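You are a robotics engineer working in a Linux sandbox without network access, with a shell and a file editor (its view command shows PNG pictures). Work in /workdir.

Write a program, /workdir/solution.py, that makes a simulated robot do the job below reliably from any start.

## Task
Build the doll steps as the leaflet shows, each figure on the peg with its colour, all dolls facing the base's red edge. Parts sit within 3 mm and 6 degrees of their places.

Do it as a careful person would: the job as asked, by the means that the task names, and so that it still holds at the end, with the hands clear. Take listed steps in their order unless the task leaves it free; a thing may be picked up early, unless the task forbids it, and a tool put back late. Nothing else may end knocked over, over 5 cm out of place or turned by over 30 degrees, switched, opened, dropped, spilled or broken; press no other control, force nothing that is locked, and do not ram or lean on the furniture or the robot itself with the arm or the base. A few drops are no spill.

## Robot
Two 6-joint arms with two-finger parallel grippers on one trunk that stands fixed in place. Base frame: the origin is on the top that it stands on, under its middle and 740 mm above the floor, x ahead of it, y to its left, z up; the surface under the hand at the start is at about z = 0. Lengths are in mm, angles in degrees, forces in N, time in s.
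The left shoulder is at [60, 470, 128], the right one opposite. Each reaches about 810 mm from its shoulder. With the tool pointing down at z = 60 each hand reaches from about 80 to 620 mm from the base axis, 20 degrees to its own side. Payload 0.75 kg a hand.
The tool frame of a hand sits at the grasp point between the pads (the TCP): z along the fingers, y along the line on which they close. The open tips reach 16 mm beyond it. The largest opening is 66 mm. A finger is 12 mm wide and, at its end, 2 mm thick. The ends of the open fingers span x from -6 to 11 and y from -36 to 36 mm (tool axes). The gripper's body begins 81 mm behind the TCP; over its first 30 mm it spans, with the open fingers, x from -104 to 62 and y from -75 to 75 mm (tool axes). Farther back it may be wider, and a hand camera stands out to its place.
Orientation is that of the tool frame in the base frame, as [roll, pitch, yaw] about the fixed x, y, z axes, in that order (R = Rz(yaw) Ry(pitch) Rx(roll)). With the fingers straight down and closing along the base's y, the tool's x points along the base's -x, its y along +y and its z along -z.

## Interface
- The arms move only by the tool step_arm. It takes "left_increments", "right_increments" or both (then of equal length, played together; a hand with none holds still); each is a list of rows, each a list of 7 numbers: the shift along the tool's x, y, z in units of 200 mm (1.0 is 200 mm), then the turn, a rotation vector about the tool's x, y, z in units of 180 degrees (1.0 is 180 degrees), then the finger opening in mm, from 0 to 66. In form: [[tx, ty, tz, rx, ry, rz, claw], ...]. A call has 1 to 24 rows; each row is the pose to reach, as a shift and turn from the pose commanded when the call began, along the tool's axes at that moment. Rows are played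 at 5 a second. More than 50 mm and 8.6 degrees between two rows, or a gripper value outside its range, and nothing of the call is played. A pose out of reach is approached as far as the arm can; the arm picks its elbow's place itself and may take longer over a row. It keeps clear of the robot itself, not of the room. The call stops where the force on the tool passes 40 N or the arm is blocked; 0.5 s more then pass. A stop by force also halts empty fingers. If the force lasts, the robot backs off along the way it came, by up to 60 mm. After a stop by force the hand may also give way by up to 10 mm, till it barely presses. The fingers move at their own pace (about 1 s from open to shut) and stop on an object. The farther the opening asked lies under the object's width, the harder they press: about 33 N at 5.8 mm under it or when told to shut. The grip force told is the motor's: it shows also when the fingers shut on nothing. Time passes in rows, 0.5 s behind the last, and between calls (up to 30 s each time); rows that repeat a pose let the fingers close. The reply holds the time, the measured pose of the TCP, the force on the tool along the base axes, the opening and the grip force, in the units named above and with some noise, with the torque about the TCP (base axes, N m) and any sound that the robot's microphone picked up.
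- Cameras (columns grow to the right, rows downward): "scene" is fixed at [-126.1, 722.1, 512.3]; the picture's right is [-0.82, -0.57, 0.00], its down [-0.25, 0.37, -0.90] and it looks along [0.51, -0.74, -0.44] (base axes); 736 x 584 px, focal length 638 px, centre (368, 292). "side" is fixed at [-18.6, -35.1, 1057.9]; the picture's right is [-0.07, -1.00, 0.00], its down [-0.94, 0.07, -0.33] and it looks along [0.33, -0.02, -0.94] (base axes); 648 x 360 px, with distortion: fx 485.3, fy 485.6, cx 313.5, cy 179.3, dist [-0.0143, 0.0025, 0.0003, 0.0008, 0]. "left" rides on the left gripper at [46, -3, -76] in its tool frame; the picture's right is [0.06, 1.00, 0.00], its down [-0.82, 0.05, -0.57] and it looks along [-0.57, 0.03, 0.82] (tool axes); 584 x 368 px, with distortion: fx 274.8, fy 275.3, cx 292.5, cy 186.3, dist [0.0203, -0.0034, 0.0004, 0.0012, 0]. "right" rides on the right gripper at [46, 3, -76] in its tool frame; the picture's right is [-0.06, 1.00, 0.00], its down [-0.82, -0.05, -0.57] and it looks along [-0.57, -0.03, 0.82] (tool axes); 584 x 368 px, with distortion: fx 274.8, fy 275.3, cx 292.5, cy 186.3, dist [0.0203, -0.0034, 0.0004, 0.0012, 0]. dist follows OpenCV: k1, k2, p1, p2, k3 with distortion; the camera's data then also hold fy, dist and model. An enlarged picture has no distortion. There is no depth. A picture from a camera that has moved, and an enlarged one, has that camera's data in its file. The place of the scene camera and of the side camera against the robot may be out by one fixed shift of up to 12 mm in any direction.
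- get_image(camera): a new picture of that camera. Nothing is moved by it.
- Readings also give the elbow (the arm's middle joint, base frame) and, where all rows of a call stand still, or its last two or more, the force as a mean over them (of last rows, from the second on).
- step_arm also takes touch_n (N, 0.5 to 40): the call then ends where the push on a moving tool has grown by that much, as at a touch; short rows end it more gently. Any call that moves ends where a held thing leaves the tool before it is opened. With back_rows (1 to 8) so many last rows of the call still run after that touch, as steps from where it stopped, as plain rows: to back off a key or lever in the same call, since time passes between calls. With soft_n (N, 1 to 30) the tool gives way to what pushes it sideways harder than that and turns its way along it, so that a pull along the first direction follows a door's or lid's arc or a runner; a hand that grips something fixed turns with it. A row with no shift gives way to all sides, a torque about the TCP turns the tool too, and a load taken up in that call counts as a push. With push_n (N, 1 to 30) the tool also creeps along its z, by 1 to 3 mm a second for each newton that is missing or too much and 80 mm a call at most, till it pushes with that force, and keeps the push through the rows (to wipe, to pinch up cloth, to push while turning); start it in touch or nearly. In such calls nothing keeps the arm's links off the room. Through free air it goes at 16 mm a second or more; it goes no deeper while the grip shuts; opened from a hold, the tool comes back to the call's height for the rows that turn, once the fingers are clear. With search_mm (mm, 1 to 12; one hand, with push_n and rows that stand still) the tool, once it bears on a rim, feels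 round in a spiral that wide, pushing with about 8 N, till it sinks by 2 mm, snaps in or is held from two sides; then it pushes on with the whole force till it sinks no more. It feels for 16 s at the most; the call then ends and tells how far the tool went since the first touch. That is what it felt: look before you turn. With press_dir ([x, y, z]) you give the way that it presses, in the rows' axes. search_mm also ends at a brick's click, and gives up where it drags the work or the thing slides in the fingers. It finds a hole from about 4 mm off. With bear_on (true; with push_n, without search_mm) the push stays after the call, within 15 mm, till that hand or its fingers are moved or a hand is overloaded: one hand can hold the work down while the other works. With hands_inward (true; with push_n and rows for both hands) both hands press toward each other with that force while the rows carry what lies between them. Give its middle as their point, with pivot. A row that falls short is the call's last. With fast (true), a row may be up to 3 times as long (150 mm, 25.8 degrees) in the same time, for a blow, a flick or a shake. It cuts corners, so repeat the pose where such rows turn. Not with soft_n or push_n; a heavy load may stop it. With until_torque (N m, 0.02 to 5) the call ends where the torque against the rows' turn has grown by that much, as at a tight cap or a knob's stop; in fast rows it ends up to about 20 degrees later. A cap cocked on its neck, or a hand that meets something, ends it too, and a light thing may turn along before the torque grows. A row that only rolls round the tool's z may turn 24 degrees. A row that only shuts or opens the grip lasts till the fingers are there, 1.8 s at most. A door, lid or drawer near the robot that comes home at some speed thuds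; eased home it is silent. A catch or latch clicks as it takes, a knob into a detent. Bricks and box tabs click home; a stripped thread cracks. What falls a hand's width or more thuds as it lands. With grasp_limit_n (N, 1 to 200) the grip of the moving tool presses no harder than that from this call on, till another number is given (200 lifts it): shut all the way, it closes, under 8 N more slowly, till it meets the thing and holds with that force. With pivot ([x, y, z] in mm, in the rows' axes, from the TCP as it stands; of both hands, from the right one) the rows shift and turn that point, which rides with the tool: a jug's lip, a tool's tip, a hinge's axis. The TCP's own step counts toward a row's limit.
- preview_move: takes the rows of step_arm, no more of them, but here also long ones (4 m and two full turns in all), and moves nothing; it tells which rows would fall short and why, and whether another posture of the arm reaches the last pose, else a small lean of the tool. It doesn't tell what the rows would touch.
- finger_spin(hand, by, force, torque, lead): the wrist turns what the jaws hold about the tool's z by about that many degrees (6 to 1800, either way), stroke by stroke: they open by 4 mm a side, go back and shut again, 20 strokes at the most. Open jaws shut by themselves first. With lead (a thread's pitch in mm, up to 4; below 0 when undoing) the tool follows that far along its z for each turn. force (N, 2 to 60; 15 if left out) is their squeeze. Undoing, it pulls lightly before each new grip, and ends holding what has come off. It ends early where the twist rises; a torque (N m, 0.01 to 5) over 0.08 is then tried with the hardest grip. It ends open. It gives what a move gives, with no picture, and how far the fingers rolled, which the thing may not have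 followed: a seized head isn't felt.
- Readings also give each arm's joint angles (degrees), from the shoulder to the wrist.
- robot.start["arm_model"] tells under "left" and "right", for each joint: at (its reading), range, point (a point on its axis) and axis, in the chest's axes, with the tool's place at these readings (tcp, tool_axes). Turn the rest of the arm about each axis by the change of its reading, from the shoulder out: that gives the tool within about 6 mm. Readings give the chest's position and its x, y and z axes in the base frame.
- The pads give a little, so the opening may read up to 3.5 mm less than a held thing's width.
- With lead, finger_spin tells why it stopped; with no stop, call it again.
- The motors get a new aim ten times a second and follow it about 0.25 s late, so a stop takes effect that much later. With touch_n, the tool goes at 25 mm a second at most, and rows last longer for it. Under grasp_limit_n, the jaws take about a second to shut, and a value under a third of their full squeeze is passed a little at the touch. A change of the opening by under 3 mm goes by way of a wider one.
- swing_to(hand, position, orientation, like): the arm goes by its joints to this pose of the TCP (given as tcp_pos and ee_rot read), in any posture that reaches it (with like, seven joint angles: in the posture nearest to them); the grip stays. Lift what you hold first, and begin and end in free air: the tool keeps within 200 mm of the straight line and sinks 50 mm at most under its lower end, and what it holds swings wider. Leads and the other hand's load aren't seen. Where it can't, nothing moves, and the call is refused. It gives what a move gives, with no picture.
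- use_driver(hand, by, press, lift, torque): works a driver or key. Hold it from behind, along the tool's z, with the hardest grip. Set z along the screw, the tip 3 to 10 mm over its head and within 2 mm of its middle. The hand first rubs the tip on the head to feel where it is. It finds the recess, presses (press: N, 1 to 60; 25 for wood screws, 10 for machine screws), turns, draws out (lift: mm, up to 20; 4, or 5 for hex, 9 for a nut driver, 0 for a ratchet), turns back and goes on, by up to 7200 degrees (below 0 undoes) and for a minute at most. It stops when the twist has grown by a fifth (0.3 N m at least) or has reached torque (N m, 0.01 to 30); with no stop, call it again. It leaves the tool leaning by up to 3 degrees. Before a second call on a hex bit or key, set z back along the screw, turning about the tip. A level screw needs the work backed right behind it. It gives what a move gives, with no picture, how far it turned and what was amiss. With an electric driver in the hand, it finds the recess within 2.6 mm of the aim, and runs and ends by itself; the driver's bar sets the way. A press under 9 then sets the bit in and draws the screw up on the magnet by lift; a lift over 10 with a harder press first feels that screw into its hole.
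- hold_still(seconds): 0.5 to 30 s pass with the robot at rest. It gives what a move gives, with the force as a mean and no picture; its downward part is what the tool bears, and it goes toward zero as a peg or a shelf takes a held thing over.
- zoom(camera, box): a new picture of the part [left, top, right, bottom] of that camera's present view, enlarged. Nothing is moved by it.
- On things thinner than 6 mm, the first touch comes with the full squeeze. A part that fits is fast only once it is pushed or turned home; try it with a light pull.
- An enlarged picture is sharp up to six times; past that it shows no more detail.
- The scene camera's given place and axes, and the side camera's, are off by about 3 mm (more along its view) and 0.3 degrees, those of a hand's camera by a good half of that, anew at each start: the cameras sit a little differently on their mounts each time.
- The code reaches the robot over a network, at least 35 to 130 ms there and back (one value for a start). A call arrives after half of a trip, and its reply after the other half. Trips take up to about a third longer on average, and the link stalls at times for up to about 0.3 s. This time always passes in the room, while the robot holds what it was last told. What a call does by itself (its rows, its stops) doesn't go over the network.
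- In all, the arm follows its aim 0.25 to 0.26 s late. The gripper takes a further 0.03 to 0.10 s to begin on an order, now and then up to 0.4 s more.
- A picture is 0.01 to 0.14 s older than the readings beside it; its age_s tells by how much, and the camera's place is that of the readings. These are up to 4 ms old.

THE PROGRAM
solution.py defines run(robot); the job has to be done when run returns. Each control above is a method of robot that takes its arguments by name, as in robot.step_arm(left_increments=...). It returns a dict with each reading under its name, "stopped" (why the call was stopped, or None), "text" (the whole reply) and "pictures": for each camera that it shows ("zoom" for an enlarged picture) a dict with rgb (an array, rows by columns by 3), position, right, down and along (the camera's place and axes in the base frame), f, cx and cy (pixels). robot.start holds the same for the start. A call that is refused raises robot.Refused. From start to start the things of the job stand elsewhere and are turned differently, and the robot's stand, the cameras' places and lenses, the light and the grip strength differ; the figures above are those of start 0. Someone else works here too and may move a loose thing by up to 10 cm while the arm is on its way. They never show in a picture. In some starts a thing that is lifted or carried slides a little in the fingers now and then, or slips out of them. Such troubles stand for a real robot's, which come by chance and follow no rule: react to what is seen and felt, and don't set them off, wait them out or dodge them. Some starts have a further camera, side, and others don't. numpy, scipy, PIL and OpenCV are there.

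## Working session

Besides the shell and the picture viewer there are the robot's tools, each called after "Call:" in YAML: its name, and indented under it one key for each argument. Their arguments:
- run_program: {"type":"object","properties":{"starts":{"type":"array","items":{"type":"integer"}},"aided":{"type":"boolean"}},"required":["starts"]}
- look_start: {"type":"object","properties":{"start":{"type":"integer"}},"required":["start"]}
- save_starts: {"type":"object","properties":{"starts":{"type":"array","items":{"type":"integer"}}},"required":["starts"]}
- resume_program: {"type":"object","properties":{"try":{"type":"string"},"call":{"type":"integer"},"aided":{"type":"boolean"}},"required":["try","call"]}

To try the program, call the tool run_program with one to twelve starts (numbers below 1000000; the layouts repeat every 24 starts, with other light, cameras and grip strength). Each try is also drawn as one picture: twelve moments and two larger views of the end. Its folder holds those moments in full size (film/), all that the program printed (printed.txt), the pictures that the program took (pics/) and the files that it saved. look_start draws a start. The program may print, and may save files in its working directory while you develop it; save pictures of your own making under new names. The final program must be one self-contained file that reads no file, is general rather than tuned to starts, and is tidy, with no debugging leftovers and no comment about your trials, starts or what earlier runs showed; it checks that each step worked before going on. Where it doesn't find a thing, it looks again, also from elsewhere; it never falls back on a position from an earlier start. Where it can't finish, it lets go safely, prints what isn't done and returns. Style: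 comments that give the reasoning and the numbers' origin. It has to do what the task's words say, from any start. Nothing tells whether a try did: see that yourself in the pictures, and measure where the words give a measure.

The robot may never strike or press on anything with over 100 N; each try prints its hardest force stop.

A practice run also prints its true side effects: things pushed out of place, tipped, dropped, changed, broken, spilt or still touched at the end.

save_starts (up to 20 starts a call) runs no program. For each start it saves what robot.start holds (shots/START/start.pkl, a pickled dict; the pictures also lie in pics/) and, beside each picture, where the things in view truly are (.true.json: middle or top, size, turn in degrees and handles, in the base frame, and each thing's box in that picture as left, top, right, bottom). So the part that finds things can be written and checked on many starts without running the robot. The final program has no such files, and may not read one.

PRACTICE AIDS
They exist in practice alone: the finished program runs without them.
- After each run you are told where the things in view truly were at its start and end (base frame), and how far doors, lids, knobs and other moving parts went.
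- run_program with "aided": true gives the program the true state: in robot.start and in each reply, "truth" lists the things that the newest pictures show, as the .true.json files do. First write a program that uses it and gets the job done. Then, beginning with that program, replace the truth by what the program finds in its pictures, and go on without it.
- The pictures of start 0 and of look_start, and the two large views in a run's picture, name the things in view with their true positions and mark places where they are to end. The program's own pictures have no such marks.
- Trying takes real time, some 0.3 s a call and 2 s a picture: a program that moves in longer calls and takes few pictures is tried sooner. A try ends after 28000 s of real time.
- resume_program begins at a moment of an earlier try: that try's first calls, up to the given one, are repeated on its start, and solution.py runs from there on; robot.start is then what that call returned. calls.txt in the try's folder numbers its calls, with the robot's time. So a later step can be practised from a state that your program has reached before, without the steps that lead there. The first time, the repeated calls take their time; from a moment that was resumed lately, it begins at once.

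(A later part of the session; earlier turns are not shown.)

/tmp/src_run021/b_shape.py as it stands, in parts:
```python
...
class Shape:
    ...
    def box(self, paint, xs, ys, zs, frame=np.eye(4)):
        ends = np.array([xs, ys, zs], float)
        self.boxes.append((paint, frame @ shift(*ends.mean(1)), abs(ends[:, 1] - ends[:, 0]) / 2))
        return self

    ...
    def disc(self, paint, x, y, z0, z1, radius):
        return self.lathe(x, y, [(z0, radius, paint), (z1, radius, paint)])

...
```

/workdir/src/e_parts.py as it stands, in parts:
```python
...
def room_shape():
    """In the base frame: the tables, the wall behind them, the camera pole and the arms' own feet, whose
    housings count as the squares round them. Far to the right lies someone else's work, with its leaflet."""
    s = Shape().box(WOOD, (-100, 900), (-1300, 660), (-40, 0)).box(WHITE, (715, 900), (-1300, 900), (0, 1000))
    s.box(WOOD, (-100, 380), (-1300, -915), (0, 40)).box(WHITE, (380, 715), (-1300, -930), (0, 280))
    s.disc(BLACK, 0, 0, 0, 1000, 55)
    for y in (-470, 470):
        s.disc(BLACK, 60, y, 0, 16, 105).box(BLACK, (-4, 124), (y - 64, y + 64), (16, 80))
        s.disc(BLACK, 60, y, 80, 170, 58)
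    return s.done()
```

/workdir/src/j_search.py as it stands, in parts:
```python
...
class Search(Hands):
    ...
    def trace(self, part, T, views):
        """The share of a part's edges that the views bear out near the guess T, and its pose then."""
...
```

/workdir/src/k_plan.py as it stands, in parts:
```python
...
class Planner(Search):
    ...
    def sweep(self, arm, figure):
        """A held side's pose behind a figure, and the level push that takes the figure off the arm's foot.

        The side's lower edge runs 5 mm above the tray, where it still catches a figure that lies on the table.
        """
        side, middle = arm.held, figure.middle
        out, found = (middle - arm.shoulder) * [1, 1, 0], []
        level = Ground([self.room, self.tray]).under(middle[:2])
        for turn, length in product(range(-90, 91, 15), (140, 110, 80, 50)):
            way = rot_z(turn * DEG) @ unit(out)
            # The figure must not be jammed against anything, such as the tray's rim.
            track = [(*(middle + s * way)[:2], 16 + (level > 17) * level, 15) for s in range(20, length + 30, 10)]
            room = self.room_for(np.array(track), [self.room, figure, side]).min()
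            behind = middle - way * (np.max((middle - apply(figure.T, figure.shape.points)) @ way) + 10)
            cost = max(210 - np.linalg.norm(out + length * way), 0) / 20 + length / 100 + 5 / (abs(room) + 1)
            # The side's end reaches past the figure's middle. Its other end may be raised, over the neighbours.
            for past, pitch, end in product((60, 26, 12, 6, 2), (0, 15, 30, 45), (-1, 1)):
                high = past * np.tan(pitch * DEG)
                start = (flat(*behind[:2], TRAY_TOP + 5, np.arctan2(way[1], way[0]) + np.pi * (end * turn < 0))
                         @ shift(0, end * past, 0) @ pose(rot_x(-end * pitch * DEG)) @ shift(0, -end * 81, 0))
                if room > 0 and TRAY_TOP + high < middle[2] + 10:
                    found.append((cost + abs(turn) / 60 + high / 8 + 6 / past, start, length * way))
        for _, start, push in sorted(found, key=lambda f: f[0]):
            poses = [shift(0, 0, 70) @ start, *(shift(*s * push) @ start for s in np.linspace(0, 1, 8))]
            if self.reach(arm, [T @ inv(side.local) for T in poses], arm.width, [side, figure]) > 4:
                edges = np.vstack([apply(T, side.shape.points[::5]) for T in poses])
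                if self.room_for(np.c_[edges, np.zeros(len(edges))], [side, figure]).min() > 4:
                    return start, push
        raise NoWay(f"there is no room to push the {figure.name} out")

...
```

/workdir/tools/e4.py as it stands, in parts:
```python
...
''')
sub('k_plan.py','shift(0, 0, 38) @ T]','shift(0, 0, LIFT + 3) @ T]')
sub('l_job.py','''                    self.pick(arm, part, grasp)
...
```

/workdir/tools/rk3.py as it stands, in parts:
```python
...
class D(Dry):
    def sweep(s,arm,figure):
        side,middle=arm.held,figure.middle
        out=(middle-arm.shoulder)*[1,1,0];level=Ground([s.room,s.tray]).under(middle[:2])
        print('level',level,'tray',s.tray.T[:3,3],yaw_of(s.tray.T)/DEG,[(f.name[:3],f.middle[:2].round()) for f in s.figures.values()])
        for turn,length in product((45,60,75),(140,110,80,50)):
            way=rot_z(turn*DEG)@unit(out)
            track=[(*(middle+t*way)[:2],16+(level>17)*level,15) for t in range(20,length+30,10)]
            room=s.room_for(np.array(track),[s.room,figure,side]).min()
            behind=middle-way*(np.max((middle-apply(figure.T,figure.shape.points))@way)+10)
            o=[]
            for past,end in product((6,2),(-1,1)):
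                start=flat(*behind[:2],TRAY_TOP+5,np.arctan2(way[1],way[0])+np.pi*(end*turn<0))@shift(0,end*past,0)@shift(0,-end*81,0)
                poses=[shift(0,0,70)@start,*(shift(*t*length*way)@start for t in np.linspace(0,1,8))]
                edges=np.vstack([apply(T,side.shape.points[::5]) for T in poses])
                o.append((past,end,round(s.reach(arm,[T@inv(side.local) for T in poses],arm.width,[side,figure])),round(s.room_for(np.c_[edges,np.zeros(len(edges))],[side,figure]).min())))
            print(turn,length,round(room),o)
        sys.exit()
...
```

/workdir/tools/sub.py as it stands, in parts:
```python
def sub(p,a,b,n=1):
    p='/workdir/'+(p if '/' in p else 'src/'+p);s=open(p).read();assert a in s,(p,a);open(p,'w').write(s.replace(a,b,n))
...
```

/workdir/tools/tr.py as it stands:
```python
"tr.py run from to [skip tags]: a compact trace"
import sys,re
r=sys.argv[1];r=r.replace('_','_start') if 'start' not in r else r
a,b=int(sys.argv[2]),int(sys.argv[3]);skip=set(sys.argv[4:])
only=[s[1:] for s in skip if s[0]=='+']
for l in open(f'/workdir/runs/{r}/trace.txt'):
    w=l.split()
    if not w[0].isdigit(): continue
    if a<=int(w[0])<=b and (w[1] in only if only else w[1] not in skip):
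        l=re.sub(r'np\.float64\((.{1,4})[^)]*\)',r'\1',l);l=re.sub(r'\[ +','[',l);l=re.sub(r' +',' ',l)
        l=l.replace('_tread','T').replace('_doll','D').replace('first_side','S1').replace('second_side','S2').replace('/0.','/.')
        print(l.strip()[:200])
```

```bash
cd /workdir/tools; python3 - <<'E'
from sub import *
sub('e_parts.py','''    """In the base frame: the tables, the wall behind them, the camera pole and the arms' own feet, whose
    housings count as the squares round them. Far to the right lies someone else's work, with its leaflet."""''','''    """In the base frame: the tables, the wall behind them, the camera pole and the arms' own feet, whose
    housings count as the circles round them. Far to the right lies someone else's work, with its leaflet."""''')
sub('e_parts.py','''        s.disc(BLACK, 60, y, 0, 16, 105).box(BLACK, (-4, 124), (y - 64, y + 64), (16, 80))
        s.disc(BLACK, 60, y, 80, 170, 58)''','''        s.disc(BLACK, 60, y, 0, 16, 105).disc(BLACK, 60, y, 16, 80, 78).disc(BLACK, 60, y, 80, 170, 58)''')
sub('rk3.py','product((45,60,75),','product((-90,-75,60,75,90),')
E
cat p2.sh; (time python3 rk3.py 20) 2>&1 | tail -30; ls ../runs 2>/dev/null | tail -3; ls ..; python3 tr.py 024_68 0 4000 +sweep +turned +TROUBLE | cut -c1-250
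```

```text
#!/bin/bash
# run a script on the recorded starts, two at a time
cd /workdir/tools; export OMP_NUM_THREADS=1; (python3 $1 24 26 29 31 > /tmp/a.txt 2>&1 &  python3 $1 32 37 38 45 > /tmp/b.txt 2>&1; wait); cat /tmp/a.txt /tmp/b.txt
Trying again, as no hand reaches the red doll.
Trying again, as no hand reaches the red doll.
Trying again, as no hand reaches the red doll.
Trying again, as no hand reaches the red doll.
level 15.999998000101186 tray [335.48  -9.76   0.  ] -89.32482389237285 [('blu', array([ 374., -307.])), ('pur', array([ 445., -370.])), ('pin', array([ 385., -434.])), ('ora', array([ 280., -235.])), ('yel', array([ 149., -240.])), ('pot', array([ 220., -175.])), ('gre', array([ 460., -475.])), ('whi', array([ 130., -145.])), ('red', array([ 137., -424.])), ('bla', array([ 385., -520.]))]
45 140 5 [(6, -1, 6, -11), (6, 1, -100, -11), (2, -1, 10, -8), (2, 1, -100, -8)]
45 110 13 [(6, -1, 6, -11), (6, 1, -100, -11), (2, -1, 10, -8), (2, 1, -100, -8)]
45 80 21 [(6, -1, 6, -11), (6, 1, -100, -11), (2, -1, 10, -8), (2, 1, -100, -8)]
45 50 28 [(6, -1, 6, -11), (6, 1, -100, -11), (2, -1, 10, -8), (2, 1, -100, -8)]
60 140 -9 [(6, -1, -100, -5), (6, 1, -100, -5), (2, -1, -100, -1), (2, 1, -100, -1)]
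60 110 20 [(6, -1, 13, -5), (6, 1, -100, -5), (2, -1, 17, -1), (2, 1, -100, -1)]
60 80 40 [(6, -1, 13, -5), (6, 1, -100, -5), (2, -1, 17, -1), (2, 1, -100, -1)]
60 50 40 [(6, -1, 13, -5), (6, 1, -100, -5), (2, -1, 17, -1), (2, 1, -100, -1)]
75 140 16 [(6, -1, -100, 3), (6, 1, -100, 3), (2, -1, -100, 5), (2, 1, -100, 5)]
75 110 29 [(6, -1, -100, 3), (6, 1, -100, 3), (2, -1, -100, 5), (2, 1, -100, 5)]
75 80 40 [(6, -1, 20, 3), (6, 1, -100, 3), (2, -1, 24, 5), (2, 1, -100, 5)]
75 50 40 [(6, -1, 20, 3), (6, 1, -100, 3), (2, -1, 24, 5), (2, 1, -100, 5)]

real	0m20.203s
user	0m19.767s
sys	0m0.336s
024_start64
024_start65
024_start68
pics
runs
shots
solution.py
src
src_old
start0
tools
view
254 TROUBLE red doll no hand reaches the red doll
270 TROUBLE red doll no hand reaches the red doll
866 TROUBLE second side the second side does not go in
1041 TROUBLE red doll no hand reaches the red doll
1051 TROUBLE red doll no hand reaches the red doll
1227 sweep red doll [138.96 -420.15 50.5 ] [214.89 -442.16 23. ] -87.73 [-4.35 109.91 0. ]
1238 turned (8.89, 10.1)
1298 TROUBLE red doll no hand reaches the red doll
1307 TROUBLE red doll no hand reaches the red doll
1335 sweep red doll [139.3 -423.18 50.5 ] [214.54 -447.44 23. ] -89.44 [-1.07 109.99 0. ]
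1348 turned (8.69, 10.1)
1409 TROUBLE red doll no hand reaches the red doll
1418 TROUBLE red doll no hand reaches the red doll
1441 sweep red doll [139.4 -422.9 50.5] [214.69 -447.02 23. ] -89.33 [-1.29 109.99 0. ]
1452 turned (8.92, 11.4)
1598 TROUBLE red doll no hand reaches the red doll
1605 TROUBLE red doll no hand reaches the red doll
1867 TROUBLE black doll it was dropped for practice
1891 TROUBLE black doll the black doll is not where it was
1915 TROUBLE black doll the black doll is not where it was
1944 TROUBLE black doll the black doll is not where it was
1969 TROUBLE black doll no hand reaches the black doll
1978 TROUBLE black doll no hand reaches the black doll
2045 TROUBLE red doll no hand reaches the red doll
2053 TROUBLE red doll no hand reaches the red doll
2157 TROUBLE green doll it was dropped for practice
2394 TROUBLE purple doll it was dropped for practice
2515 TROUBLE white doll it was dropped for practice
2593 TROUBLE pink doll the pink doll is not where it was
2644 TROUBLE pink doll it was dropped for practice
3156 TROUBLE yellow doll it was dropped for practice
3243 TROUBLE red doll no hand reaches the red doll
3255 TROUBLE red doll no hand reaches the red doll
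3272 TROUBLE black doll the black doll is not where it wasTraceback (most recent call last):
  File "<stdin>", line 7, in <module>
  File "/workdir/tools/sub.py", line 2, in sub
    p='/workdir/'+(p if '/' in p else 'src/'+p);s=open(p).read();assert a in s,(p,a);open(p,'w').write(s.replace(a,b,n))
                                                  ~~~~^^^
FileNotFoundError: [Errno 2] No such file or directory: '/workdir/src/rk3.py'
```

```bash
cd /workdir/tools; sed -i 's/product((45,60,75),/product((-90,-75,60,75,90),/; s/product((6,2),/product((8,6,4,2),/' rk3.py; python3 rk3.py 20 | tail -21; python3 tr.py 024_68 1220 1245 | cut -c1-220
```

```text
level 15.999998000101186 tray [335.48  -9.76   0.  ] -89.32482389237285 [('blu', array([ 374., -307.])), ('pur', array([ 445., -370.])), ('pin', array([ 385., -434.])), ('ora', array([ 280., -235.])), ('yel', array([ 149., -240.])), ('pot', array([ 220., -175.])), ('gre', array([ 460., -475.])), ('whi', array([ 130., -145.])), ('red', array([ 137., -424.])), ('bla', array([ 385., -520.]))]
-90 140 30 [(8, -1, -100, 4), (8, 1, -100, 4), (6, -1, -100, 5), (6, 1, -100, 5), (4, -1, -100, 5), (4, 1, -100, 5), (2, -1, -100, 5), (2, 1, -100, 5)]
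-90 110 30 [(8, -1, -100, 4), (8, 1, -100, 4), (6, -1, -100, 5), (6, 1, -100, 5), (4, -1, -100, 5), (4, 1, -100, 5), (2, -1, -100, 5), (2, 1, -100, 5)]
-90 80 30 [(8, -1, 21, 4), (8, 1, -100, 4), (6, -1, 23, 5), (6, 1, -100, 5), (4, -1, 25, 5), (4, 1, -100, 5), (2, -1, 27, 5), (2, 1, -100, 5)]
-90 50 30 [(8, -1, 21, 4), (8, 1, -100, 4), (6, -1, 23, 5), (6, 1, -100, 5), (4, -1, 25, 5), (4, 1, -100, 5), (2, -1, 27, 5), (2, 1, -100, 5)]
-75 140 16 [(8, -1, -100, 1), (8, 1, -100, 1), (6, -1, -100, 3), (6, 1, -100, 3), (4, -1, -100, 5), (4, 1, -100, 5), (2, -1, -100, 5), (2, 1, -100, 5)]
-75 110 16 [(8, -1, -100, 1), (8, 1, -100, 1), (6, -1, -100, 3), (6, 1, -100, 3), (4, -1, -100, 5), (4, 1, -100, 5), (2, -1, -100, 5), (2, 1, -100, 5)]
-75 80 16 [(8, -1, 18, 1), (8, 1, -100, 1), (6, -1, 20, 3), (6, 1, -100, 3), (4, -1, 22, 5), (4, 1, -100, 5), (2, -1, 24, 5), (2, 1, -100, 5)]
-75 50 16 [(8, -1, 18, 1), (8, 1, -100, 1), (6, -1, 20, 3), (6, 1, -100, 3), (4, -1, 22, 5), (4, 1, -100, 5), (2, -1, 24, 5), (2, 1, -100, 5)]
60 140 -9 [(8, -1, -100, -7), (8, 1, -100, -7), (6, -1, -100, -5), (6, 1, -100, -5), (4, -1, -100, -3), (4, 1, -100, -3), (2, -1, -100, -1), (2, 1, -100, -1)]
60 110 20 [(8, -1, 11, -7), (8, 1, -100, -7), (6, -1, 13, -5), (6, 1, -100, -5), (4, -1, 15, -3), (4, 1, -100, -3), (2, -1, 17, -1), (2, 1, -100, -1)]
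60 80 40 [(8, -1, 11, -7), (8, 1, -100, -7), (6, -1, 13, -5), (6, 1, -100, -5), (4, -1, 15, -3), (4, 1, -100, -3), (2, -1, 17, -1), (2, 1, -100, -1)]
60 50 40 [(8, -1, 11, -7), (8, 1, -100, -7), (6, -1, 13, -5), (6, 1, -100, -5), (4, -1, 15, -3), (4, 1, -100, -3), (2, -1, 17, -1), (2, 1, -100, -1)]
75 140 16 [(8, -1, -100, 1), (8, 1, -100, 1), (6, -1, -100, 3), (6, 1, -100, 3), (4, -1, -100, 5), (4, 1, -100, 5), (2, -1, -100, 5), (2, 1, -100, 5)]
75 110 29 [(8, -1, -100, 1), (8, 1, -100, 1), (6, -1, -100, 3), (6, 1, -100, 3), (4, -1, -100, 5), (4, 1, -100, 5), (2, -1, -100, 5), (2, 1, -100, 5)]
75 80 40 [(8, -1, 18, 1), (8, 1, -100, 1), (6, -1, 20, 3), (6, 1, -100, 3), (4, -1, 22, 5), (4, 1, -100, 5), (2, -1, 24, 5), (2, 1, -100, 5)]
75 50 40 [(8, -1, 18, 1), (8, 1, -100, 1), (6, -1, 20, 3), (6, 1, -100, 3), (4, -1, 22, 5), (4, 1, -100, 5), (2, -1, 24, 5), (2, 1, -100, 5)]
90 140 40 [(8, -1, -100, 4), (8, 1, -100, 4), (6, -1, -100, 5), (6, 1, -100, 5), (4, -1, -100, 5), (4, 1, -100, 5), (2, -1, -100, 5), (2, 1, -100, 5)]
90 110 40 [(8, -1, -100, 4), (8, 1, -100, 4), (6, -1, -100, 5), (6, 1, -100, 5), (4, -1, -100, 5), (4, 1, -100, 5), (2, -1, -100, 5), (2, 1, -100, 5)]
90 80 40 [(8, -1, 21, 4), (8, 1, -100, 4), (6, -1, 23, 5), (6, 1, -100, 5), (4, -1, 25, 5), (4, 1, -100, 5), (2, -1, 27, 5), (2, 1, -100, 5)]
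90 50 40 [(8, -1, 21, 4), (8, 1, -100, 4), (6, -1, 23, 5), (6, 1, -100, 5), (4, -1, 25, 5), (4, 1, -100, 5), (2, -1, 27, 5), (2, 1, -100, 5)]
1222 width 8.00
1226 line right [-0. -0.09 -2.2 ] [0.01 0.32 -0.19 -0.05 0.26 0.07] [1. 0.5 -3. ]
1227 fit #143 r 0.80 tray:75/.89 S2:89/.79 arch:7/.00 base:35/1.00
1227 sweep red doll [138.96 -420.15 50.5 ] [214.89 -442.16 23. ] -87.73 [-4.35 109.91 0. ]
1233 fit #144 r 0.80 S2:78/.90
1234 line right [-0.34 0.69 0.65] [0.47 -0.17 -0.03 -0.2 0.11 0.09] [2.6 0. 1. ]
1234 settle 0 [-0.26 0.71] 0.60
1236 line right [2.16 -0.16 2.87] [0.28 -0.22 -0.27 -0.53 -0.25 0.77] [3.2 -0.6 5.9]
1238 fit #145 r 0.48 S2:85/.54
1238 fit #146 r 0.79 S2:84/.88
1238 turned (8.89, 10.1)
1241 line right [-0.73 -0.5 -0.07] [0.41 -0.27 0.13 -0.48 0.11 0.9 ] [0.9 0.1 -3.5]
```

```bash
cd /workdir/tools; python3 - <<'E'
from sub import *
sub('k_plan.py','product((60, 26, 12, 6, 2), (0, 15, 30, 45), (-1, 1))','product((60, 26, 12, 6, 4, 2), (0, 15, 30, 45), (-1, 1))')
E
(python3 dry2.py 20 > /tmp/a.txt 2>&1 & python3 dry2.py 17 7 > /tmp/b.txt 2>&1; wait); cat /tmp/a.txt /tmp/b.txt | cut -c1-1200
```

```text
Trying again, as no hand reaches the red doll.
Trying again, as no hand reaches the red doll.
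Trying again, as no hand reaches the red doll.
Trying again, as no hand reaches the red doll.
20 47s rows 3094 missing [] !no hand reaches the red doll !no hand reaches the red doll bla1.8>(385,-520) ora2.2>(280,-235) whi0.0>(130,-145) Bl40/40 fir0.0 ~22 sec0.0 ~22 !no hand reaches the red doll !no hand reaches the red doll pot0.0>(220,-175) pur0.2>(445,-370) gre0.2>(460,-475) sec0.0 SWEEP red doll [ 137.  -424.    50.5] [ 217.9  -427.01   23.  ] -74 [-21.85  76.96   0.  ] ~11 ~22 red3.3>(310,-370) greL0.5 yelL0.0 redL0.0 arcL0.0 bla0.0 pot0.0 red0.0 ~22 ora0.0 ~11 gre0.0 pur0.0 ~22 whi0.0 pin0.0 blu0.0 ~22 yel0.0>(340,-295) yel0.0 ~22
Trying again, as no hand reaches the red doll.
Trying again, as no hand reaches the red doll.
Trying again, as no hand reaches the red doll.
Trying again, as no hand reaches the red doll.
17 42s rows 3122 missing [] !no hand reaches the red doll !no hand reaches the red doll pot0.0>(280,-220) whi0.8>(385,-520) yel2.2>(460,-475) Br16/16 fir0.0 sec0.0 !no hand reaches the red doll !no hand reaches the red doll ora0.0>(235,-145) sec0.0 SWEEP red doll [ 156.  -439.    51.5] [ 187.74 -366.59   23.  ] -42 [103.87 -93.86   0.  ] ~22 greL0.5 yelL0.0 redL0.0 arcL0.0 bla0.0 pot0.0 red0.8 ~22 ora0.0 ~11 ~22 gre0.0 ~11 pur0.0 ~22 ~22 whi0.0 pin0.0 blu-0.5>(340,-295) blu0.0 ~22 yel0.0 ~22
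Trying again, as no hand reaches the pot.
Trying again, as no hand reaches the pot.
Trying again, as no hand reaches the pot.
Trying again, as no hand reaches the pot.
7 53s rows 3061 missing [] !no hand reaches the pot !no hand reaches the pot whi0.2>(265,-220) pur0.8>(415,-520) Br15/15 fir0.0 ~22 sec0.0 !no hand reaches the pot !no hand reaches the pot red1.9>(353,-233 lying) pin1.1 ~22>(220,-145) blu0.0>(415,-295) sec0.0 SWEEP pot [ 203. -451.   30.] [ 183.35 -392.97   23.  ] 173 [ 79.33 -10.35   0.  ] ~11 ~22 greL0.5 yelL0.0 redL0.0 arcL0.0 bla0.0 pot0.0 red-0.5>(325,-280) red0.0 ~22 ora0.0 ~22 gre0.5 ~22 pur0.0 ~22 ~22 whi0.0 pin0.0 blu0.0 ~22 yel0.0 ~22
```

```bash
cd /workdir/tools; python3 tr.py 024_68 3270 3420 settle | cut -c1-200 | head -150
```

```text
3270 fit #488 r 0.85 tray:122/.78 S1:17/.76 S2:20/.85 yellowT:166/.93 redT:369/.98 arch:145/.67 base:7/.29 blackD:39/.54
3272 fit #489 r 0.81 tray:13/1.00 S2:52/.65 yellowT:275/.90 redT:587/.90 arch:18/.00 blackD:91/.24
3272 fit #490 r 0.80 tray:14/.93 S2:53/.66 yellowT:274/.88 redT:587/.91 arch:18/.00 blackD:91/.24
3272 fit #491 r 0.81 tray:14/.93 S2:53/.66 yellowT:273/.87 redT:587/.91 arch:18/.00 base:8/1.00 blackD:90/.27
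3272 TROUBLE black doll the black doll is not where it was
3276 face right 60 [15, 180, 0.75]
3279 fit #492 r 0.84 tray:120/.78 S1:18/.89 S2:23/.91 yellowT:160/.89 redT:376/.97 arch:147/.67 base:7/.29 blackD:37/.43
3281 fit #493 r 0.81 tray:11/1.00 S2:51/.73 yellowT:262/.90 redT:596/.90 arch:29/.10 base:8/1.00 blackD:87/.26
3281 fit #494 r 0.80 tray:11/1.00 S2:51/.73 yellowT:262/.88 redT:588/.90 arch:29/.07 base:8/1.00 blackD:91/.27
3282 fit #495 r 0.80 tray:11/1.00 S2:52/.73 yellowT:264/.88 redT:588/.90 arch:29/.07 base:8/1.00 blackD:91/.29
3282 face right 75 [15, 230, 0.58]
3287 fit #496 r 0.86 tray:121/.80 S1:14/.86 S2:16/.69 greenT:40/1.00 yellowT:291/.91 redT:227/.86 arch:130/.90
3287 face right -15 [30, 230, 0.58]
3292 fit #497 r 0.71 tray:287/.74 S2:12/.33 greenT:43/.77 yellowT:85/.64 redT:169/.79 arch:101/.67 base:10/.70
3293 found black doll [369.32 -15.35 143.67] 0.99 0.53 [370.07 -15.48 143.67] 0.00
3293 face right 15 [15, 180, 1.0]
3297 fit #498 r 0.86 tray:291/.97 S2:19/.58 greenT:17/.88 yellowT:59/.98 redT:243/.95 arch:105/.52 blackD:54/.59
3299 fit #499 r 0.85 tray:84/.90 S2:56/.70 greenT:18/.83 yellowT:246/.95 redT:559/.91 blackD:135/.50
3299 facing black doll -26.72 5.39 0.13
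3299 face right 45 [15, 180, 0.87]
3302 fit #500 r 0.85 tray:121/.79 S2:17/.88 yellowT:82/.94 redT:481/.98 arch:154/.57 base:7/.29 blackD:47/.81
3304 fit #501 r 0.82 tray:31/.61 S2:48/.75 yellowT:205/.93 redT:604/.87 base:9/1.00 blackD:112/.49
3304 facing black doll 2.21 6.62 0.18
3304 check black doll [-11.98 -30.38 -35.86 0.24 0.26 0.61] 1.50
3304 check black doll [-11.98 -30.38 -35.86 0.24 0.26 0.61] 1.50
3305 take black doll right [0. 0. 50. -123.13 123.13 8.61] 1.70
3310 fit #502 r 0.84 tray:122/.79 S2:18/.78 yellowT:244/.89 redT:325/.95 arch:84/.61 base:10/.20 blackD:49/.67
3312 line right [-0.57 -0.6 -0.86] [-0.02 -0.23 0.56 0.09 -0.27 -0.03] [6.9 8.9 2.7]
3314 line right [0.24 -0.25 -1.38] [0.01 0.12 0.04 -0.11 0. 0.05] [1.2 0.9 1.8]
3315 fit #503 r 0.86 tray:99/.75 S2:11/.82 yellowT:251/.96 redT:117/.96 blackD:77/.68
3316 at grasp [-0.29 -0.33 1.41 0.04 0.32 -0.18]
3320 width 19.00
3327 line right [-0.1 0.36 -1.21] [0.03 0.14 -0.01 -0.01 -0.02 -0.06] [-5.8 -7.7 -3.8]
3329 fit #504 r 0.58 tray:88/.75 S2:20/.75 yellowT:249/.96 redT:194/.04 arch:22/.05 base:9/.22 blackD:68/.75
3331 fit #505 r 0.60 tray:87/.76 S2:23/.61 yellowT:127/.97 redT:183/.20 base:7/1.00 blackD:107/.72
3331 facing black doll -6.62 11.49 0.39
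3331 aside black doll [235. -190. 18.] -32.01 1.00
3341 fit #506 r 0.79 tray:114/.81 greenT:59/.73 base:40/.97 blackD:73/.82
3343 line right [0.36 0.72 -0.79] [0.14 0.19 -0.04 -0.26 -0.2 0.32] [-0.2 1.4 1.2]
3346 line right [0.39 0.97 1.61] [0.15 -0.04 -0.31 -0.26 0.29 0.23] [-1.6 -1.6 11.5]
3352 line right [0.43 0.04 0.88] [-0.1 -0.16 0.01 0.08 -0.08 -0.44] [-0.2 -0.4 -2.3]
3353 fit #507 r 0.84 tray:116/.86 greenT:94/.95 yellowT:36/.50 base:66/.94 blackD:50/.84
3354 face right 60 [0, 140, 1.0]
3357 fit #508 r 0.88 tray:128/.76 S2:28/.82 greenT:241/.95 yellowT:57/.93 base:172/.96 blackD:48/.77
3358 fit #509 r 0.74 tray:103/.81 blackD:139/.75
3358 facing black doll -2.95 13.08 0.10
3358 check black doll [-31.6 -248.8 -128.03 0.24 0.26 0.62] 1.50
3358 check black doll [-31.6 -248.8 -128.03 0.24 0.26 0.62] 1.50
3358 take black doll right [0. 0. 50. -113.44 113.44 25.15] 0.00
3363 fit #510 r 0.76 tray:163/.77 S2:9/.78 greenT:62/.89 yellowT:28/.86 redT:37/.03 arch:12/.08 base:77/.96 blackD:70/.97
3364 line right [-1. -0.23 -0.02] [0.11 -0.17 0.19 0.06 -0.09 -0.11] [-0.1 0.7 1.5]
3366 line right [-0.07 0.33 -0.86] [0. 0.22 -0.06 0.15 -0.02 0.1 ] [-2. -3.2 -0.1]
3367 fit #511 r 0.91 tray:61/.97 greenT:68/.91 yellowT:19/.95 base:49/.94 blackD:96/.96
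3367 at grasp [0.27 -0.09 1.11 -0.09 0.14 0.26]
3369 width 19.20
3371 line right [0.21 -0.07 1.3 ] [-0.03 -0.05 -0.3 -0.05 0.53 -0.21] [-0.6 0. -2.8]
3373 fit #512 r 0.74 tray:143/.80 greenT:17/.76 yellowT:17/.76 redT:17/.00 blackD:81/.93
3374 fit #513 r 0.80 tray:110/.87 greenT:33/.76 base:7/.29 blackD:115/.85
3374 facing black doll -6.65 11.58 0.45
3379 face left -15 [50, 260, 1.0]
3379 detour left 22 3
3386 widened 0.31 0.64
3386 fit #514 rl 0.64 tray:61/.33 S2:57/.05 yellowT:55/.04 redT:658/.87 arch:117/.03 blackD:182/.75
3386 err black doll [-1.05 -8.86 20.86 -1.15 2.61 -2.79]
3389 line right [-0.37 0.38 -0.56] [0.08 0.38 -0.62 -0.1 0.59 0.12] [5.8 8.5 2.1]
3392 fit #515 rl 0.69 tray:44/.41 S2:46/.07 yellowT:30/.00 redT:538/.90 arch:92/.01 blackD:155/.81
3392 err black doll [-1.05 0.12 17.05 0.05 -0.07 -0.06]
3393 SHORT right [0.19 2.54 -0.66 0.03 0.83 -0.08] [54.4 31.13 50.87 -0.97 73.29 -3.35] time: 1938.0 | left_tcp_pos: [251.5, 29.4, 272.2] | left_ee_rot: [-172.7, 50.3, 168.3] | left_contact_force: [-0
3400 fit #516 rl 0.70 tray:41/.37 S2:46/.04 yellowT:29/.00 redT:531/.90 arch:96/.04 blackD:153/.86
3400 err black doll [0.15 -0.14 16.98 1.14 -0.32 -0.09]
3410 fit #517 rl 0.69 tray:36/.44 S2:46/.04 yellowT:30/.00 redT:538/.89 arch:96/.03 blackD:158/.83
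3410 err black doll [0.16 -0.64 15.12 0.81 0.11 -0.47]
3412 entered [0.91 0.55 5.98 0.21 0. -0.52] [1.6 1.8 2.5]
3414 line right [-0.55 -0.13 1.69] [0.05 -0.19 0.02 -0.04 0.05 0.09] [5.1 8.1 2.9]
3417 fit #518 rl 0.70 tray:22/.23 S2:61/.02 yellowT:36/.00 redT:656/.88 arch:92/.13 blackD:157/.85
3417 err black doll [-0.23 -0.31 0.31 0.14 0.14 0.11]
```

```bash
cd /workdir/tools; python3 tr.py 024_68 715 990 settle | cut -c1-170 | head -120
```

```text
720 face left -75 [50, 210, 1.0]
728 fit #79 rl 0.89 tray:157/.94 S2:223/.76 base:294/1.00
728 err second side [-1.88 0.02 34.08 1.77 0.54 1.01]
731 line right [-1.33 -0.22 -2.09] [0.17 0.05 0.26 -0.28 -0.07 0.43] [-0.3 0. 0.9]
733 fit #80 rl 0.90 tray:142/.93 S2:253/.86 base:165/.99
733 err second side [-1.38 -0.41 15.56 1.18 -0.01 -0.28]
745 fit #81 rl 0.89 tray:136/.92 S2:258/.84 base:192/.97
745 err second side [0.28 2.52 17.19 2.44 -0.03 -0.22]
749 entered [0.2 2.35 8.99 1.74 -0. -0.12] [-4.3 -4.5 4.6]
754 line right [0.39 0.97 10.3 ] [0.1 -1.01 -0.1 -0.24 0.05 0.42] [-4.9 -6. 12.8]
756 fit #82 rl 0.86 tray:140/.91 S2:279/.82 base:120/.98
756 err second side [1.06 1.87 9.05 0.71 -0.92 -0.35]
756 BLOCKED
759 line right [-0.46 -1.12 -0.96] [0. 0.04 0.02 -0.16 0.31 0.08] [0.5 0.4 -2.6]
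761 line right [-0.77 -0.68 -1.14] [0.05 -0.07 0.3 -0.11 -0.12 0.18] [-0.1 1.1 1.8]
763 fit #83 rl 0.91 tray:138/.93 S2:257/.87 base:195/.98
763 err second side [-0.53 -0.02 16.68 1.19 -0.03 -0.11]
770 fit #84 rl 0.90 tray:134/.92 S2:261/.87 base:184/.97
770 err second side [0.29 2.37 16.15 2.14 -0.57 -0.27]
774 fit #85 rl 0.89 tray:134/.91 S2:257/.85 base:192/.99
774 err second side [0.22 2.9 16.56 2.29 -0.07 0.22]
786 entered [0.44 2.12 8.07 1.59 0.05 -0.15] [-1.7 -1.9 2.6]
790 line right [0.51 2. 6.65] [0.06 -0.52 -0.22 0.13 -0.13 -0.18] [-1.3 -0.6 9.2]
793 fit #86 rl 0.83 tray:158/.90 S2:214/.79 base:118/.88
793 err second side [0.01 5.23 4.61 3.78 -0.23 0.36]
793 BLOCKED
796 line right [0.42 -0. -1.76] [0.02 0.42 -0.48 -0.21 0.53 0.13] [0.3 0.6 -4.5]
798 line right [-0.35 -0.1 -2.13] [-0. 0.17 0.09 0.08 -0.05 -0.01] [1.3 -0.1 1.2]
800 fit #87 rl 0.90 tray:137/.93 S2:254/.86 base:166/.98
800 err second side [-0.91 1.26 15.83 1.42 0.44 0.09]
811 fit #88 rl 0.90 tray:134/.92 S2:251/.86 base:192/.98
811 err second side [0.15 2.83 17.14 2.1 -0.12 -0.09]
814 entered [0.55 2.12 8.76 1.4 -0.09 0.01] [-2.4 -2.9 4.2]
818 line right [0.85 1.12 9.92] [0.05 -0.82 -0.37 -0.17 0.27 0.17] [-3.5 -4.5 12.5]
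821 fit #89 rl 0.86 tray:140/.94 S2:262/.81 base:109/.99
821 err second side [0.54 2.52 8.75 0.94 -0.49 -0.06]
821 BLOCKED
824 line right [-0.05 -0.24 -2.57] [-0.01 0.32 -0.13 0. 0.2 -0.14] [1.1 0.1 -4.2]
826 line right [-0.72 -0.6 -2.53] [0.06 0.13 0.2 -0.15 -0.01 -0.08] [1.5 0.6 1.5]
828 fit #90 rl 0.90 tray:139/.95 S2:253/.85 base:167/.97
828 err second side [-0.3 -0.04 15.45 0.97 -0.07 0.12]
840 fit #91 rl 0.88 tray:132/.92 S2:243/.83 base:213/.96
840 err second side [0.59 3.08 19.47 2.02 -0.19 0.04]
850 fit #92 rl 0.89 tray:137/.93 S2:254/.85 base:161/.96
850 err second side [-0.33 2.23 14.91 2.08 -0.28 -0.15]
855 entered [0.22 1.32 8.72 1.47 -0.34 -0.08] [-0.5 -0.2 3.1]
860 line right [0.45 0.76 10.12] [0. -1.04 -0. 0.03 -0.04 -0.27] [-3.3 -5.3 13.2]
862 fit #93 rl 0.88 tray:141/.93 S2:255/.83 base:116/1.00
862 err second side [0.44 2.15 8.48 1.18 -0.57 0.23]
862 BLOCKED
866 line right [-0.36 0.16 -2.86] [0.04 0.3 -0. -0. -0. -0.09] [0.5 0.3 -3.1]
866 TROUBLE second side the second side does not go in
872 line right [0.09 -0. -1.22] [-0.01 0.12 0.02 0.02 -0.05 -0.06] [0.6 0.5 -3.6]
872 aside second side [431.72 -243.04 18. ] -88.39 1.00
876 face left -75 [62, 210, 1.0]
879 SHORT left [-0.09 0.62 0.05 3.62 0.29 -3.51] [-56.24 43.65 68.3 -66.96 14.78 73.22] time: 380.2 | left_tcp_pos: [410.0, -138.1, 101.2] | left_ee_rot: [-179.8, 63.0, 1
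881 fit #94 rl 0.89 tray:829/.90 S2:179/.92
881 err second side [1.69 1.38 32.17 1.54 -0.36 -0.4 ]
883 line right [-0.85 -0.86 -0.61] [0.05 -0.06 0.2 -0.21 0.07 0.02] [0.9 0.4 0.8]
886 fit #95 rl 0.88 tray:787/.89 S2:218/.89
886 err second side [0.64 0.63 17.4 1.3 -0.17 0.1 ]
896 fit #96 rl 0.88 tray:767/.88 S2:231/.92
896 err second side [-0.49 2.47 15.76 2.06 0.73 0.13]
899 entered [0.27 0.32 5.89 0.93 0.09 0.09] [-0.3 -0.1 1.3]
902 line right [-1.19 -0.31 0.57] [0.12 -0.26 0.3 -0.23 -0.05 0.24] [-3. -0.7 6. ]
905 fit #97 rl 0.91 tray:603/.92 S2:243/.92
905 err second side [0.19 -0.9 0.22 0.09 -0.24 -0. ]
911 line right [-1. -0.05 0.46] [0.09 -0.18 0.16 -0.04 0.03 -0.05] [-0.1 -0.2 -2.3]
913 fit #98 lr 0.82 tray:540/.84 S2:271/.82
913 face right -75 [0, 260, 1.0]
918 fit #99 r 0.76 tray:199/.74 S2:108/.88
918 check second side [114.16 -142.58 -11.75 0.04 -0.13 -56.08] 0.00
918 take second side right [0. 15. 55. -115.23 115.23 22.4 ] 0.00
924 fit #100 r 0.79 tray:265/.81 S2:132/.80
926 line right [0.98 -0.4 -0.69] [-0.11 0.14 -0.03 -0.07 -0.15 0.24] [1.4 0.8 1.3]
928 line right [0.44 0.49 -1.04] [0.1 0.24 -0.12 -0.27 -0.01 0.6 ] [-0.1 0.5 1.1]
929 fit #101 r 0.80 tray:177/.85 S2:161/.78
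929 at grasp [0.24 0.61 0.63 0.06 -0.02 0.16]
933 width 8.00
937 line right [0.02 0.17 -0.8 ] [0.03 0.06 0.09 -0.09 -0.18 0.18] [-0.2 -0.6 -3.8]
938 fit #102 r 0.81 tray:278/.83 S2:62/.84
950 face left -75 [50, 210, 1.0]
958 fit #103 rl 0.87 tray:146/.92 S2:227/.76 base:231/.98
958 err second side [-1.71 2.1 34.11 2.7 0.14 0.49]
961 line right [-0.3 -0.74 -1.97] [0.01 0.03 0.31 -0.11 -0.22 0.07] [0.6 1.8 0.3]
963 fit #104 rl 0.82 tray:143/.92 S2:259/.74 base:83/.98
963 err second side [0.02 -0.58 15.07 0.72 -0.47 0.07]
971 fit #105 rl 0.79 tray:135/.92 S2:267/.70 base:85/.95
971 err second side [0.43 2.25 14.54 0.9 0.15 0.07]
983 fit #106 rl 0.73 tray:134/.90 S2:273/.60 base:93/.97
985 fit #107 rl 0.74 tray:134/.90 S2:272/.60 base:91/.98
985 err second side [-0.32 2.97 15.18 1.25 -0. 0.43]
```

```bash
cd /workdir/tools; cat tr.py; cat dev.py | head -90; ls ../runs | awk -F_ '{print $1}' | uniq -c | tr '\n' ' '
```

```text
"tr.py run from to [skip tags]: a compact trace"
import sys,re
r=sys.argv[1];r=r.replace('_','_start') if 'start' not in r else r
a,b=int(sys.argv[2]),int(sys.argv[3]);skip=set(sys.argv[4:])
only=[s[1:] for s in skip if s[0]=='+']
for l in open(f'/workdir/runs/{r}/trace.txt'):
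    w=l.split()
    if not w[0].isdigit(): continue
    if a<=int(w[0])<=b and (w[1] in only if only else w[1] not in skip):
        l=re.sub(r'np\.float64\((.{1,4})[^)]*\)',r'\1',l);l=re.sub(r'\[ +','[',l);l=re.sub(r' +',' ',l)
        l=l.replace('_tread','T').replace('_doll','D').replace('first_side','S1').replace('second_side','S2').replace('/0.','/.')
        print(l.strip()[:200])
"development hooks: trace log and annotated pictures"
from util import *
import builtins
T0=time.time();N=[0];W=[None];KEEP=[]
def fmt(a):
    if isinstance(a,np.ndarray): return np.array2string(a,precision=2,suppress_small=True,max_line_width=200)
    if isinstance(a,float): return '%.2f'%a
    return str(a)
class Stop(BaseException): pass
BAD=[0];LIMIT=[5400,14]
def wrap_run(run):
    def go(robot):
        try: run(robot)
        except Stop: print('STOPPED by the development cap')
        print('cpu %.0f s, real %.0f s'%(time.process_time(),time.time()-T0))
    return go
def trace(tag,*a):
    BAD[0]+=tag=='TROUBLE'
    if time.time()-T0>LIMIT[0] or BAD[0]>LIMIT[1]: raise Stop
    if tag=='widened' and a[0]==a[1]: return
    if tag=='job': W[0]=a[0];return
    if tag=='play':
        with open('plays.pkl','ab') as f: pickle.dump((a[0].name,np.array(a[1]),a[0].q,a[0].force,a[0].way,a[0].held is not None),f)
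        if np.max(abs(a[0].q-a[0].aim))<2.5*DEG and 'short' not in a[2]['text']: return
        tag,a='SHORT',[a[0].name,(a[0].q-a[0].aim)/DEG,a[0].q/DEG,a[2]['text'][:420].replace('\n',' | ')]
    if tag=='fit':
        views,r=a;N[0]+=1;os.makedirs('fits',exist_ok=True)
        ims=[overlay(v,list(r.seen),1,3,[b for b in W[0].things if b not in r.seen]) for v in views]
        cv2.imwrite('fits/%04d.jpg'%N[0],np.vstack(ims),[1,90])
        with open('keep.pkl','ab') as f: pickle.dump((N[0],[(v.arm.name,cv2.imencode('.png',np.clip(v.rgb/v.gain,0,255).round().astype('uint8'))[1],v.gain,v.f,v.c,v.camera,cv2.imencode('.png',v.free.astype('uint8'))[1],v.hand.T,v.arm.width) for v in views],{b.name:b.T for b in W[0].things},[x.held.name for x in W[0].arms if x.held]),f)
        a=['#%d'%N[0],''.join(v.arm.name[0] for v in views),'%.2f'%r.found]+['%s:%d/%.2f'%(b.name.replace(' ','_'),r.seen[b],r.support[b]) for b in r.seen if r.seen[b]>5]
    with open('trace.txt','a') as f: f.write('%4d %s %s\n'%(time.time()-T0,tag,' '.join(fmt(x) for x in a)))
      1 003       1 004       1 005       2 006       2 007       1 008       2 009       5 010       8 011       2 012       3 013       4 014       4 015       1 016       1 017       8 018      10 019       2 020      10 021       1 022       6 023       8 024 
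```

```bash
cd /workdir/tools; cat > ins.py <<'E'
"insertion statistics over runs"
import glob,re,sys,numpy as np,collections
np.set_printoptions(precision=2,suppress=True,linewidth=200)
def nums(s): return np.array([float(x) for x in re.findall(r'-?\d+\.?\d*(?:e-?\d+)?',s)])
rec=[]
for f in sorted(sum((glob.glob(f'/workdir/runs/{r}_*/trace.txt') for r in sys.argv[1:]),[])):
    L=open(f).read().splitlines();name=None
    for i,l in enumerate(L):
        w=l.split()
        if len(w)<2: continue
        if w[1]=='err': name=l.split('err ')[1].split(' [')[0];last=nums(l.split('[')[1])
        if w[1]=='entered':
            e=nums(l.split('[')[1]);F=nums(l.split('[')[2]);ok=None
            for j in range(i+1,min(i+12,len(L))):
                if L[j].split()[1]=='err':
                    a=nums(L[j].split('[')[1]);ok=not(j+1<len(L) and 'BLOCKED' in L[j+1]);break
            if ok is not None: rec.append((f.split('/')[3],w[0],name,e,a,ok))
kind=lambda n:n.split()[-1]
for k in('side','tread','arch','doll','pot'):
    R=[r for r in rec if kind(r[2])==k];print(k,len(R),'blocked',sum(not r[5] for r in R))
    if k=='side':
        for ok in(1,0):
            x=np.array([r[3][0]+81*r[3][5]*np.pi/180 for r in R if r[5]==ok]);print(ok,np.sort(x))
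    for r in R:
        if not r[5]: print('  ',r[0],r[1],r[2],r[3],r[4])
E
python3 ins.py 019 020 021 022 023 024
```

```text
side 101 blocked 27
1 [-0.9  -0.74 -0.54 -0.49 -0.42 -0.42 -0.31 -0.26 -0.26 -0.16 -0.13 -0.12 -0.11 -0.1  -0.08 -0.07 -0.06 -0.06 -0.05 -0.02 -0.02  0.04  0.07  0.08  0.09  0.09  0.09  0.11  0.12  0.12  0.13  0.14  0.15
  0.18  0.18  0.21  0.22  0.22  0.24  0.24  0.25  0.27  0.28  0.29  0.3   0.31  0.32  0.32  0.34  0.36  0.39  0.39  0.4   0.4   0.41  0.44  0.46  0.46  0.5   0.51  0.56  0.56  0.63  0.68  0.7   0.75
  0.79  0.8   0.81  0.87  0.94  1.15  1.17  1.3 ]
0 [-1.12 -0.79 -0.78 -0.56 -0.34 -0.31 -0.23 -0.17  0.01  0.03  0.04  0.09  0.11  0.18  0.23  0.25  0.25  0.26  0.29  0.46  0.56  0.63  0.86  0.95  1.11  1.43  1.46]
   019_start52 830 second side [ 0.06  1.32  7.42  0.37 -0.15  0.28] [ 0.81  1.97  7.7  -0.53 -0.72 -0.37]
   019_start52 874 second side [-0.54 -1.21  4.06  0.09 -0.63  0.41] [-0.06  1.13  2.33  1.83 -0.92  0.58]
   019_start52 920 second side [ 0.55  0.72  8.4  -0.12 -0.13  0.06] [ 1.37  3.13  8.9   0.55 -0.69 -0.59]
   019_start52 964 second side [ 0.36  0.68  8.97  0.14 -0.06 -0.08] [ 0.86  3.96  8.65  0.79 -0.35 -0.57]
   019_start53 599 first side [-0.26  0.65  7.12 -0.08 -0.03 -0.21] [-0.15  1.52  4.15  2.98 -0.56 -0.07]
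   019_start53 645 first side [-0.35  0.75  7.17 -0.    0.19  0.03] [-0.59  0.65  2.77  1.96 -0.14  0.5 ]
   019_start53 797 second side [ 0.22  2.82  6.65  0.85 -0.23 -0.09] [ 0.48  4.81  4.38  3.28 -0.3  -0.33]
   019_start53 833 second side [ 1.32  1.78  8.49  0.6  -0.19  0.1 ] [ 1.55  3.08  8.53  0.01 -0.42  0.01]
   019_start57 476 first side [-0.75  1.08  8.3   0.24  0.01 -0.26] [-0.59  1.61  8.61  0.05 -0.05 -0.25]
   019_start58 851 first side [-0.64  1.1   5.08  0.4   0.15 -0.1 ] [ 0.84  3.41  3.83  3.05 -0.65 -0.6 ]
   021_start44 737 first side [ 0.26  0.03  6.5   1.14  0.14 -0.06] [-3.77  5.19  8.27 -0.59 -0.1   0.19]
   021_start44 943 first side [ 0.86  2.81  7.93  1.78 -0.46 -0.4 ] [ 1.11  0.93  7.81  0.1  -0.01 -0.15]
   021_start44 1010 first side [ 0.24  2.32  9.26  1.56 -0.38 -0.41] [-1.33  2.75  8.7   0.02  0.12 -0.07]
   021_start55 937 second side [-0.33  1.17  7.96  1.3  -0.09  0.07] [ 2.47  0.4   8.59  0.39 -1.7  -0.88]
   023_start43 615 second side [ 1.4   0.96  8.28  0.82  0.05 -0.32] [ 2.46 -0.31  8.88 -0.61 -1.01  0.77]
   023_start50 579 second side [ 1.05  2.27  7.21  1.03 -0.07  0.27] [ 0.72  1.64  4.96  2.09 -1.09 -0.17]
   023_start50 614 second side [-0.14  1.55  8.61  0.91  0.44  0.28] [ 0.7   0.37  8.82 -0.27  0.42  1.26]
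   023_start50 659 second side [ 0.7   1.41  7.41  1.3  -0.26  0.29] [ 0.01  2.34  4.42  3.   -0.24 -0.06]
   023_start53 645 second side [-0.87  1.29  5.55  1.02  0.01  0.06] [-0.08  0.13  2.28  1.94 -1.02  0.38]
   024_start43 488 first side [ 0.01  2.86  6.4   1.5  -0.55  0.17] [0.04 3.12 4.38 3.28 0.05 0.28]
   024_start65 630 first side [ 0.76  1.26  5.19  1.18 -0.24  0.07] [ 0.73  2.93  4.27  3.29 -0.09 -0.03]
   024_start68 749 second side [ 0.2   2.35  8.99  1.74 -0.   -0.12] [ 1.06  1.87  9.05  0.71 -0.92 -0.35]
   024_start68 786 second side [ 0.44  2.12  8.07  1.59  0.05 -0.15] [ 0.01  5.23  4.61  3.78 -0.23  0.36]
   024_start68 814 second side [ 0.55  2.12  8.76  1.4  -0.09  0.01] [ 0.54  2.52  8.75  0.94 -0.49 -0.06]
   024_start68 855 second side [ 0.22  1.32  8.72  1.47 -0.34 -0.08] [ 0.44  2.15  8.48  1.18 -0.57  0.23]
   024_start68 1500 second side [ 0.11  2.77  7.37  1.41 -0.33 -0.07] [ 0.31  4.01  4.38  3.46 -0.24  0.1 ]
   024_start68 1543 second side [-0.03  3.37  7.39  1.58 -0.33 -0.1 ] [ 0.14  4.31  4.52  3.6  -0.25  0.23]
tread 94 blocked 2
   023_start50 829 green tread [-0.04 -0.55 10.95 -0.04 -0.18 -0.21] [ 1.33 -0.79  6.19 -0.56 -1.87  0.26]
   023_start62 613 green tread [ 0.51 -0.08  8.45 -0.33  1.28  0.04] [ 0.97 -0.52  5.95 -0.76  3.4   0.37]
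arch 41 blocked 12
   019_start58 1553 arch [ 1.2  -0.56  3.84 -0.25 -0.11 -0.23] [ 0.46 -0.8   3.38 -0.15 -2.   -0.36]
   021_start43 938 arch [ 0.51 -1.42  3.56 -0.01  0.68 -0.27] [ 0.44 -2.03  3.49 -0.35 -2.03 -0.6 ]
   021_start50 1101 arch [ 1.35  0.93  6.76 -0.15 -0.02 -0.29] [ 0.87  0.9   7.2  -0.46  0.22 -0.28]
   023_start53 1087 arch [ 0.52 -1.18  3.99  0.03 -0.1  -0.12] [ 0.25 -1.42  3.48 -0.99  1.72 -0.08]
   024_start35 917 arch [ 1.28 -0.48  4.82  0.04  0.11  0.2 ] [ 0.45 -0.9   3.52 -0.87 -1.69  0.58]
   024_start35 962 arch [ 0.58 -0.44  3.89  0.42 -0.11  0.03] [ 0.51  0.34  3.73  0.23 -1.4   0.24]
   024_start35 997 arch [ 0.7  -0.67  4.21 -0.03  0.09  0.14] [ 1.79  6.36  3.72  4.18 -0.88 -0.66]
   024_start35 1046 arch [ 1.19  0.08  4.16  0.05 -0.04  0.18] [ 0.4  -0.67  2.8   0.15 -2.33 -0.51]
   024_start35 1111 arch [-0.18 -0.11  4.45 -0.    0.49 -0.01] [-1.16  3.45  4.49  1.37  1.43 -0.09]
   024_start35 1192 arch [ 0.01  0.22  4.46  0.03 -0.01 -0.22] [-3.34  2.29  2.12  0.86  0.11  0.16]
   024_start35 1259 arch [0.15 0.32 3.69 0.04 0.06 0.06] [-3.4   3.61  2.97  1.55  1.21  0.55]
   024_start35 1334 arch [-0.86 -0.36  4.58  0.35  0.29 -0.05] [-3.79  2.93  3.34  1.96  1.74  0.33]
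doll 225 blocked 0
pot 26 blocked 1
   019_start49 1203 pot [ 6.68 -5.54  9.32 -0.97 -2.18  0.45] [ 6.46 -4.07  7.76  2.67 -1.18 -0.17]
```

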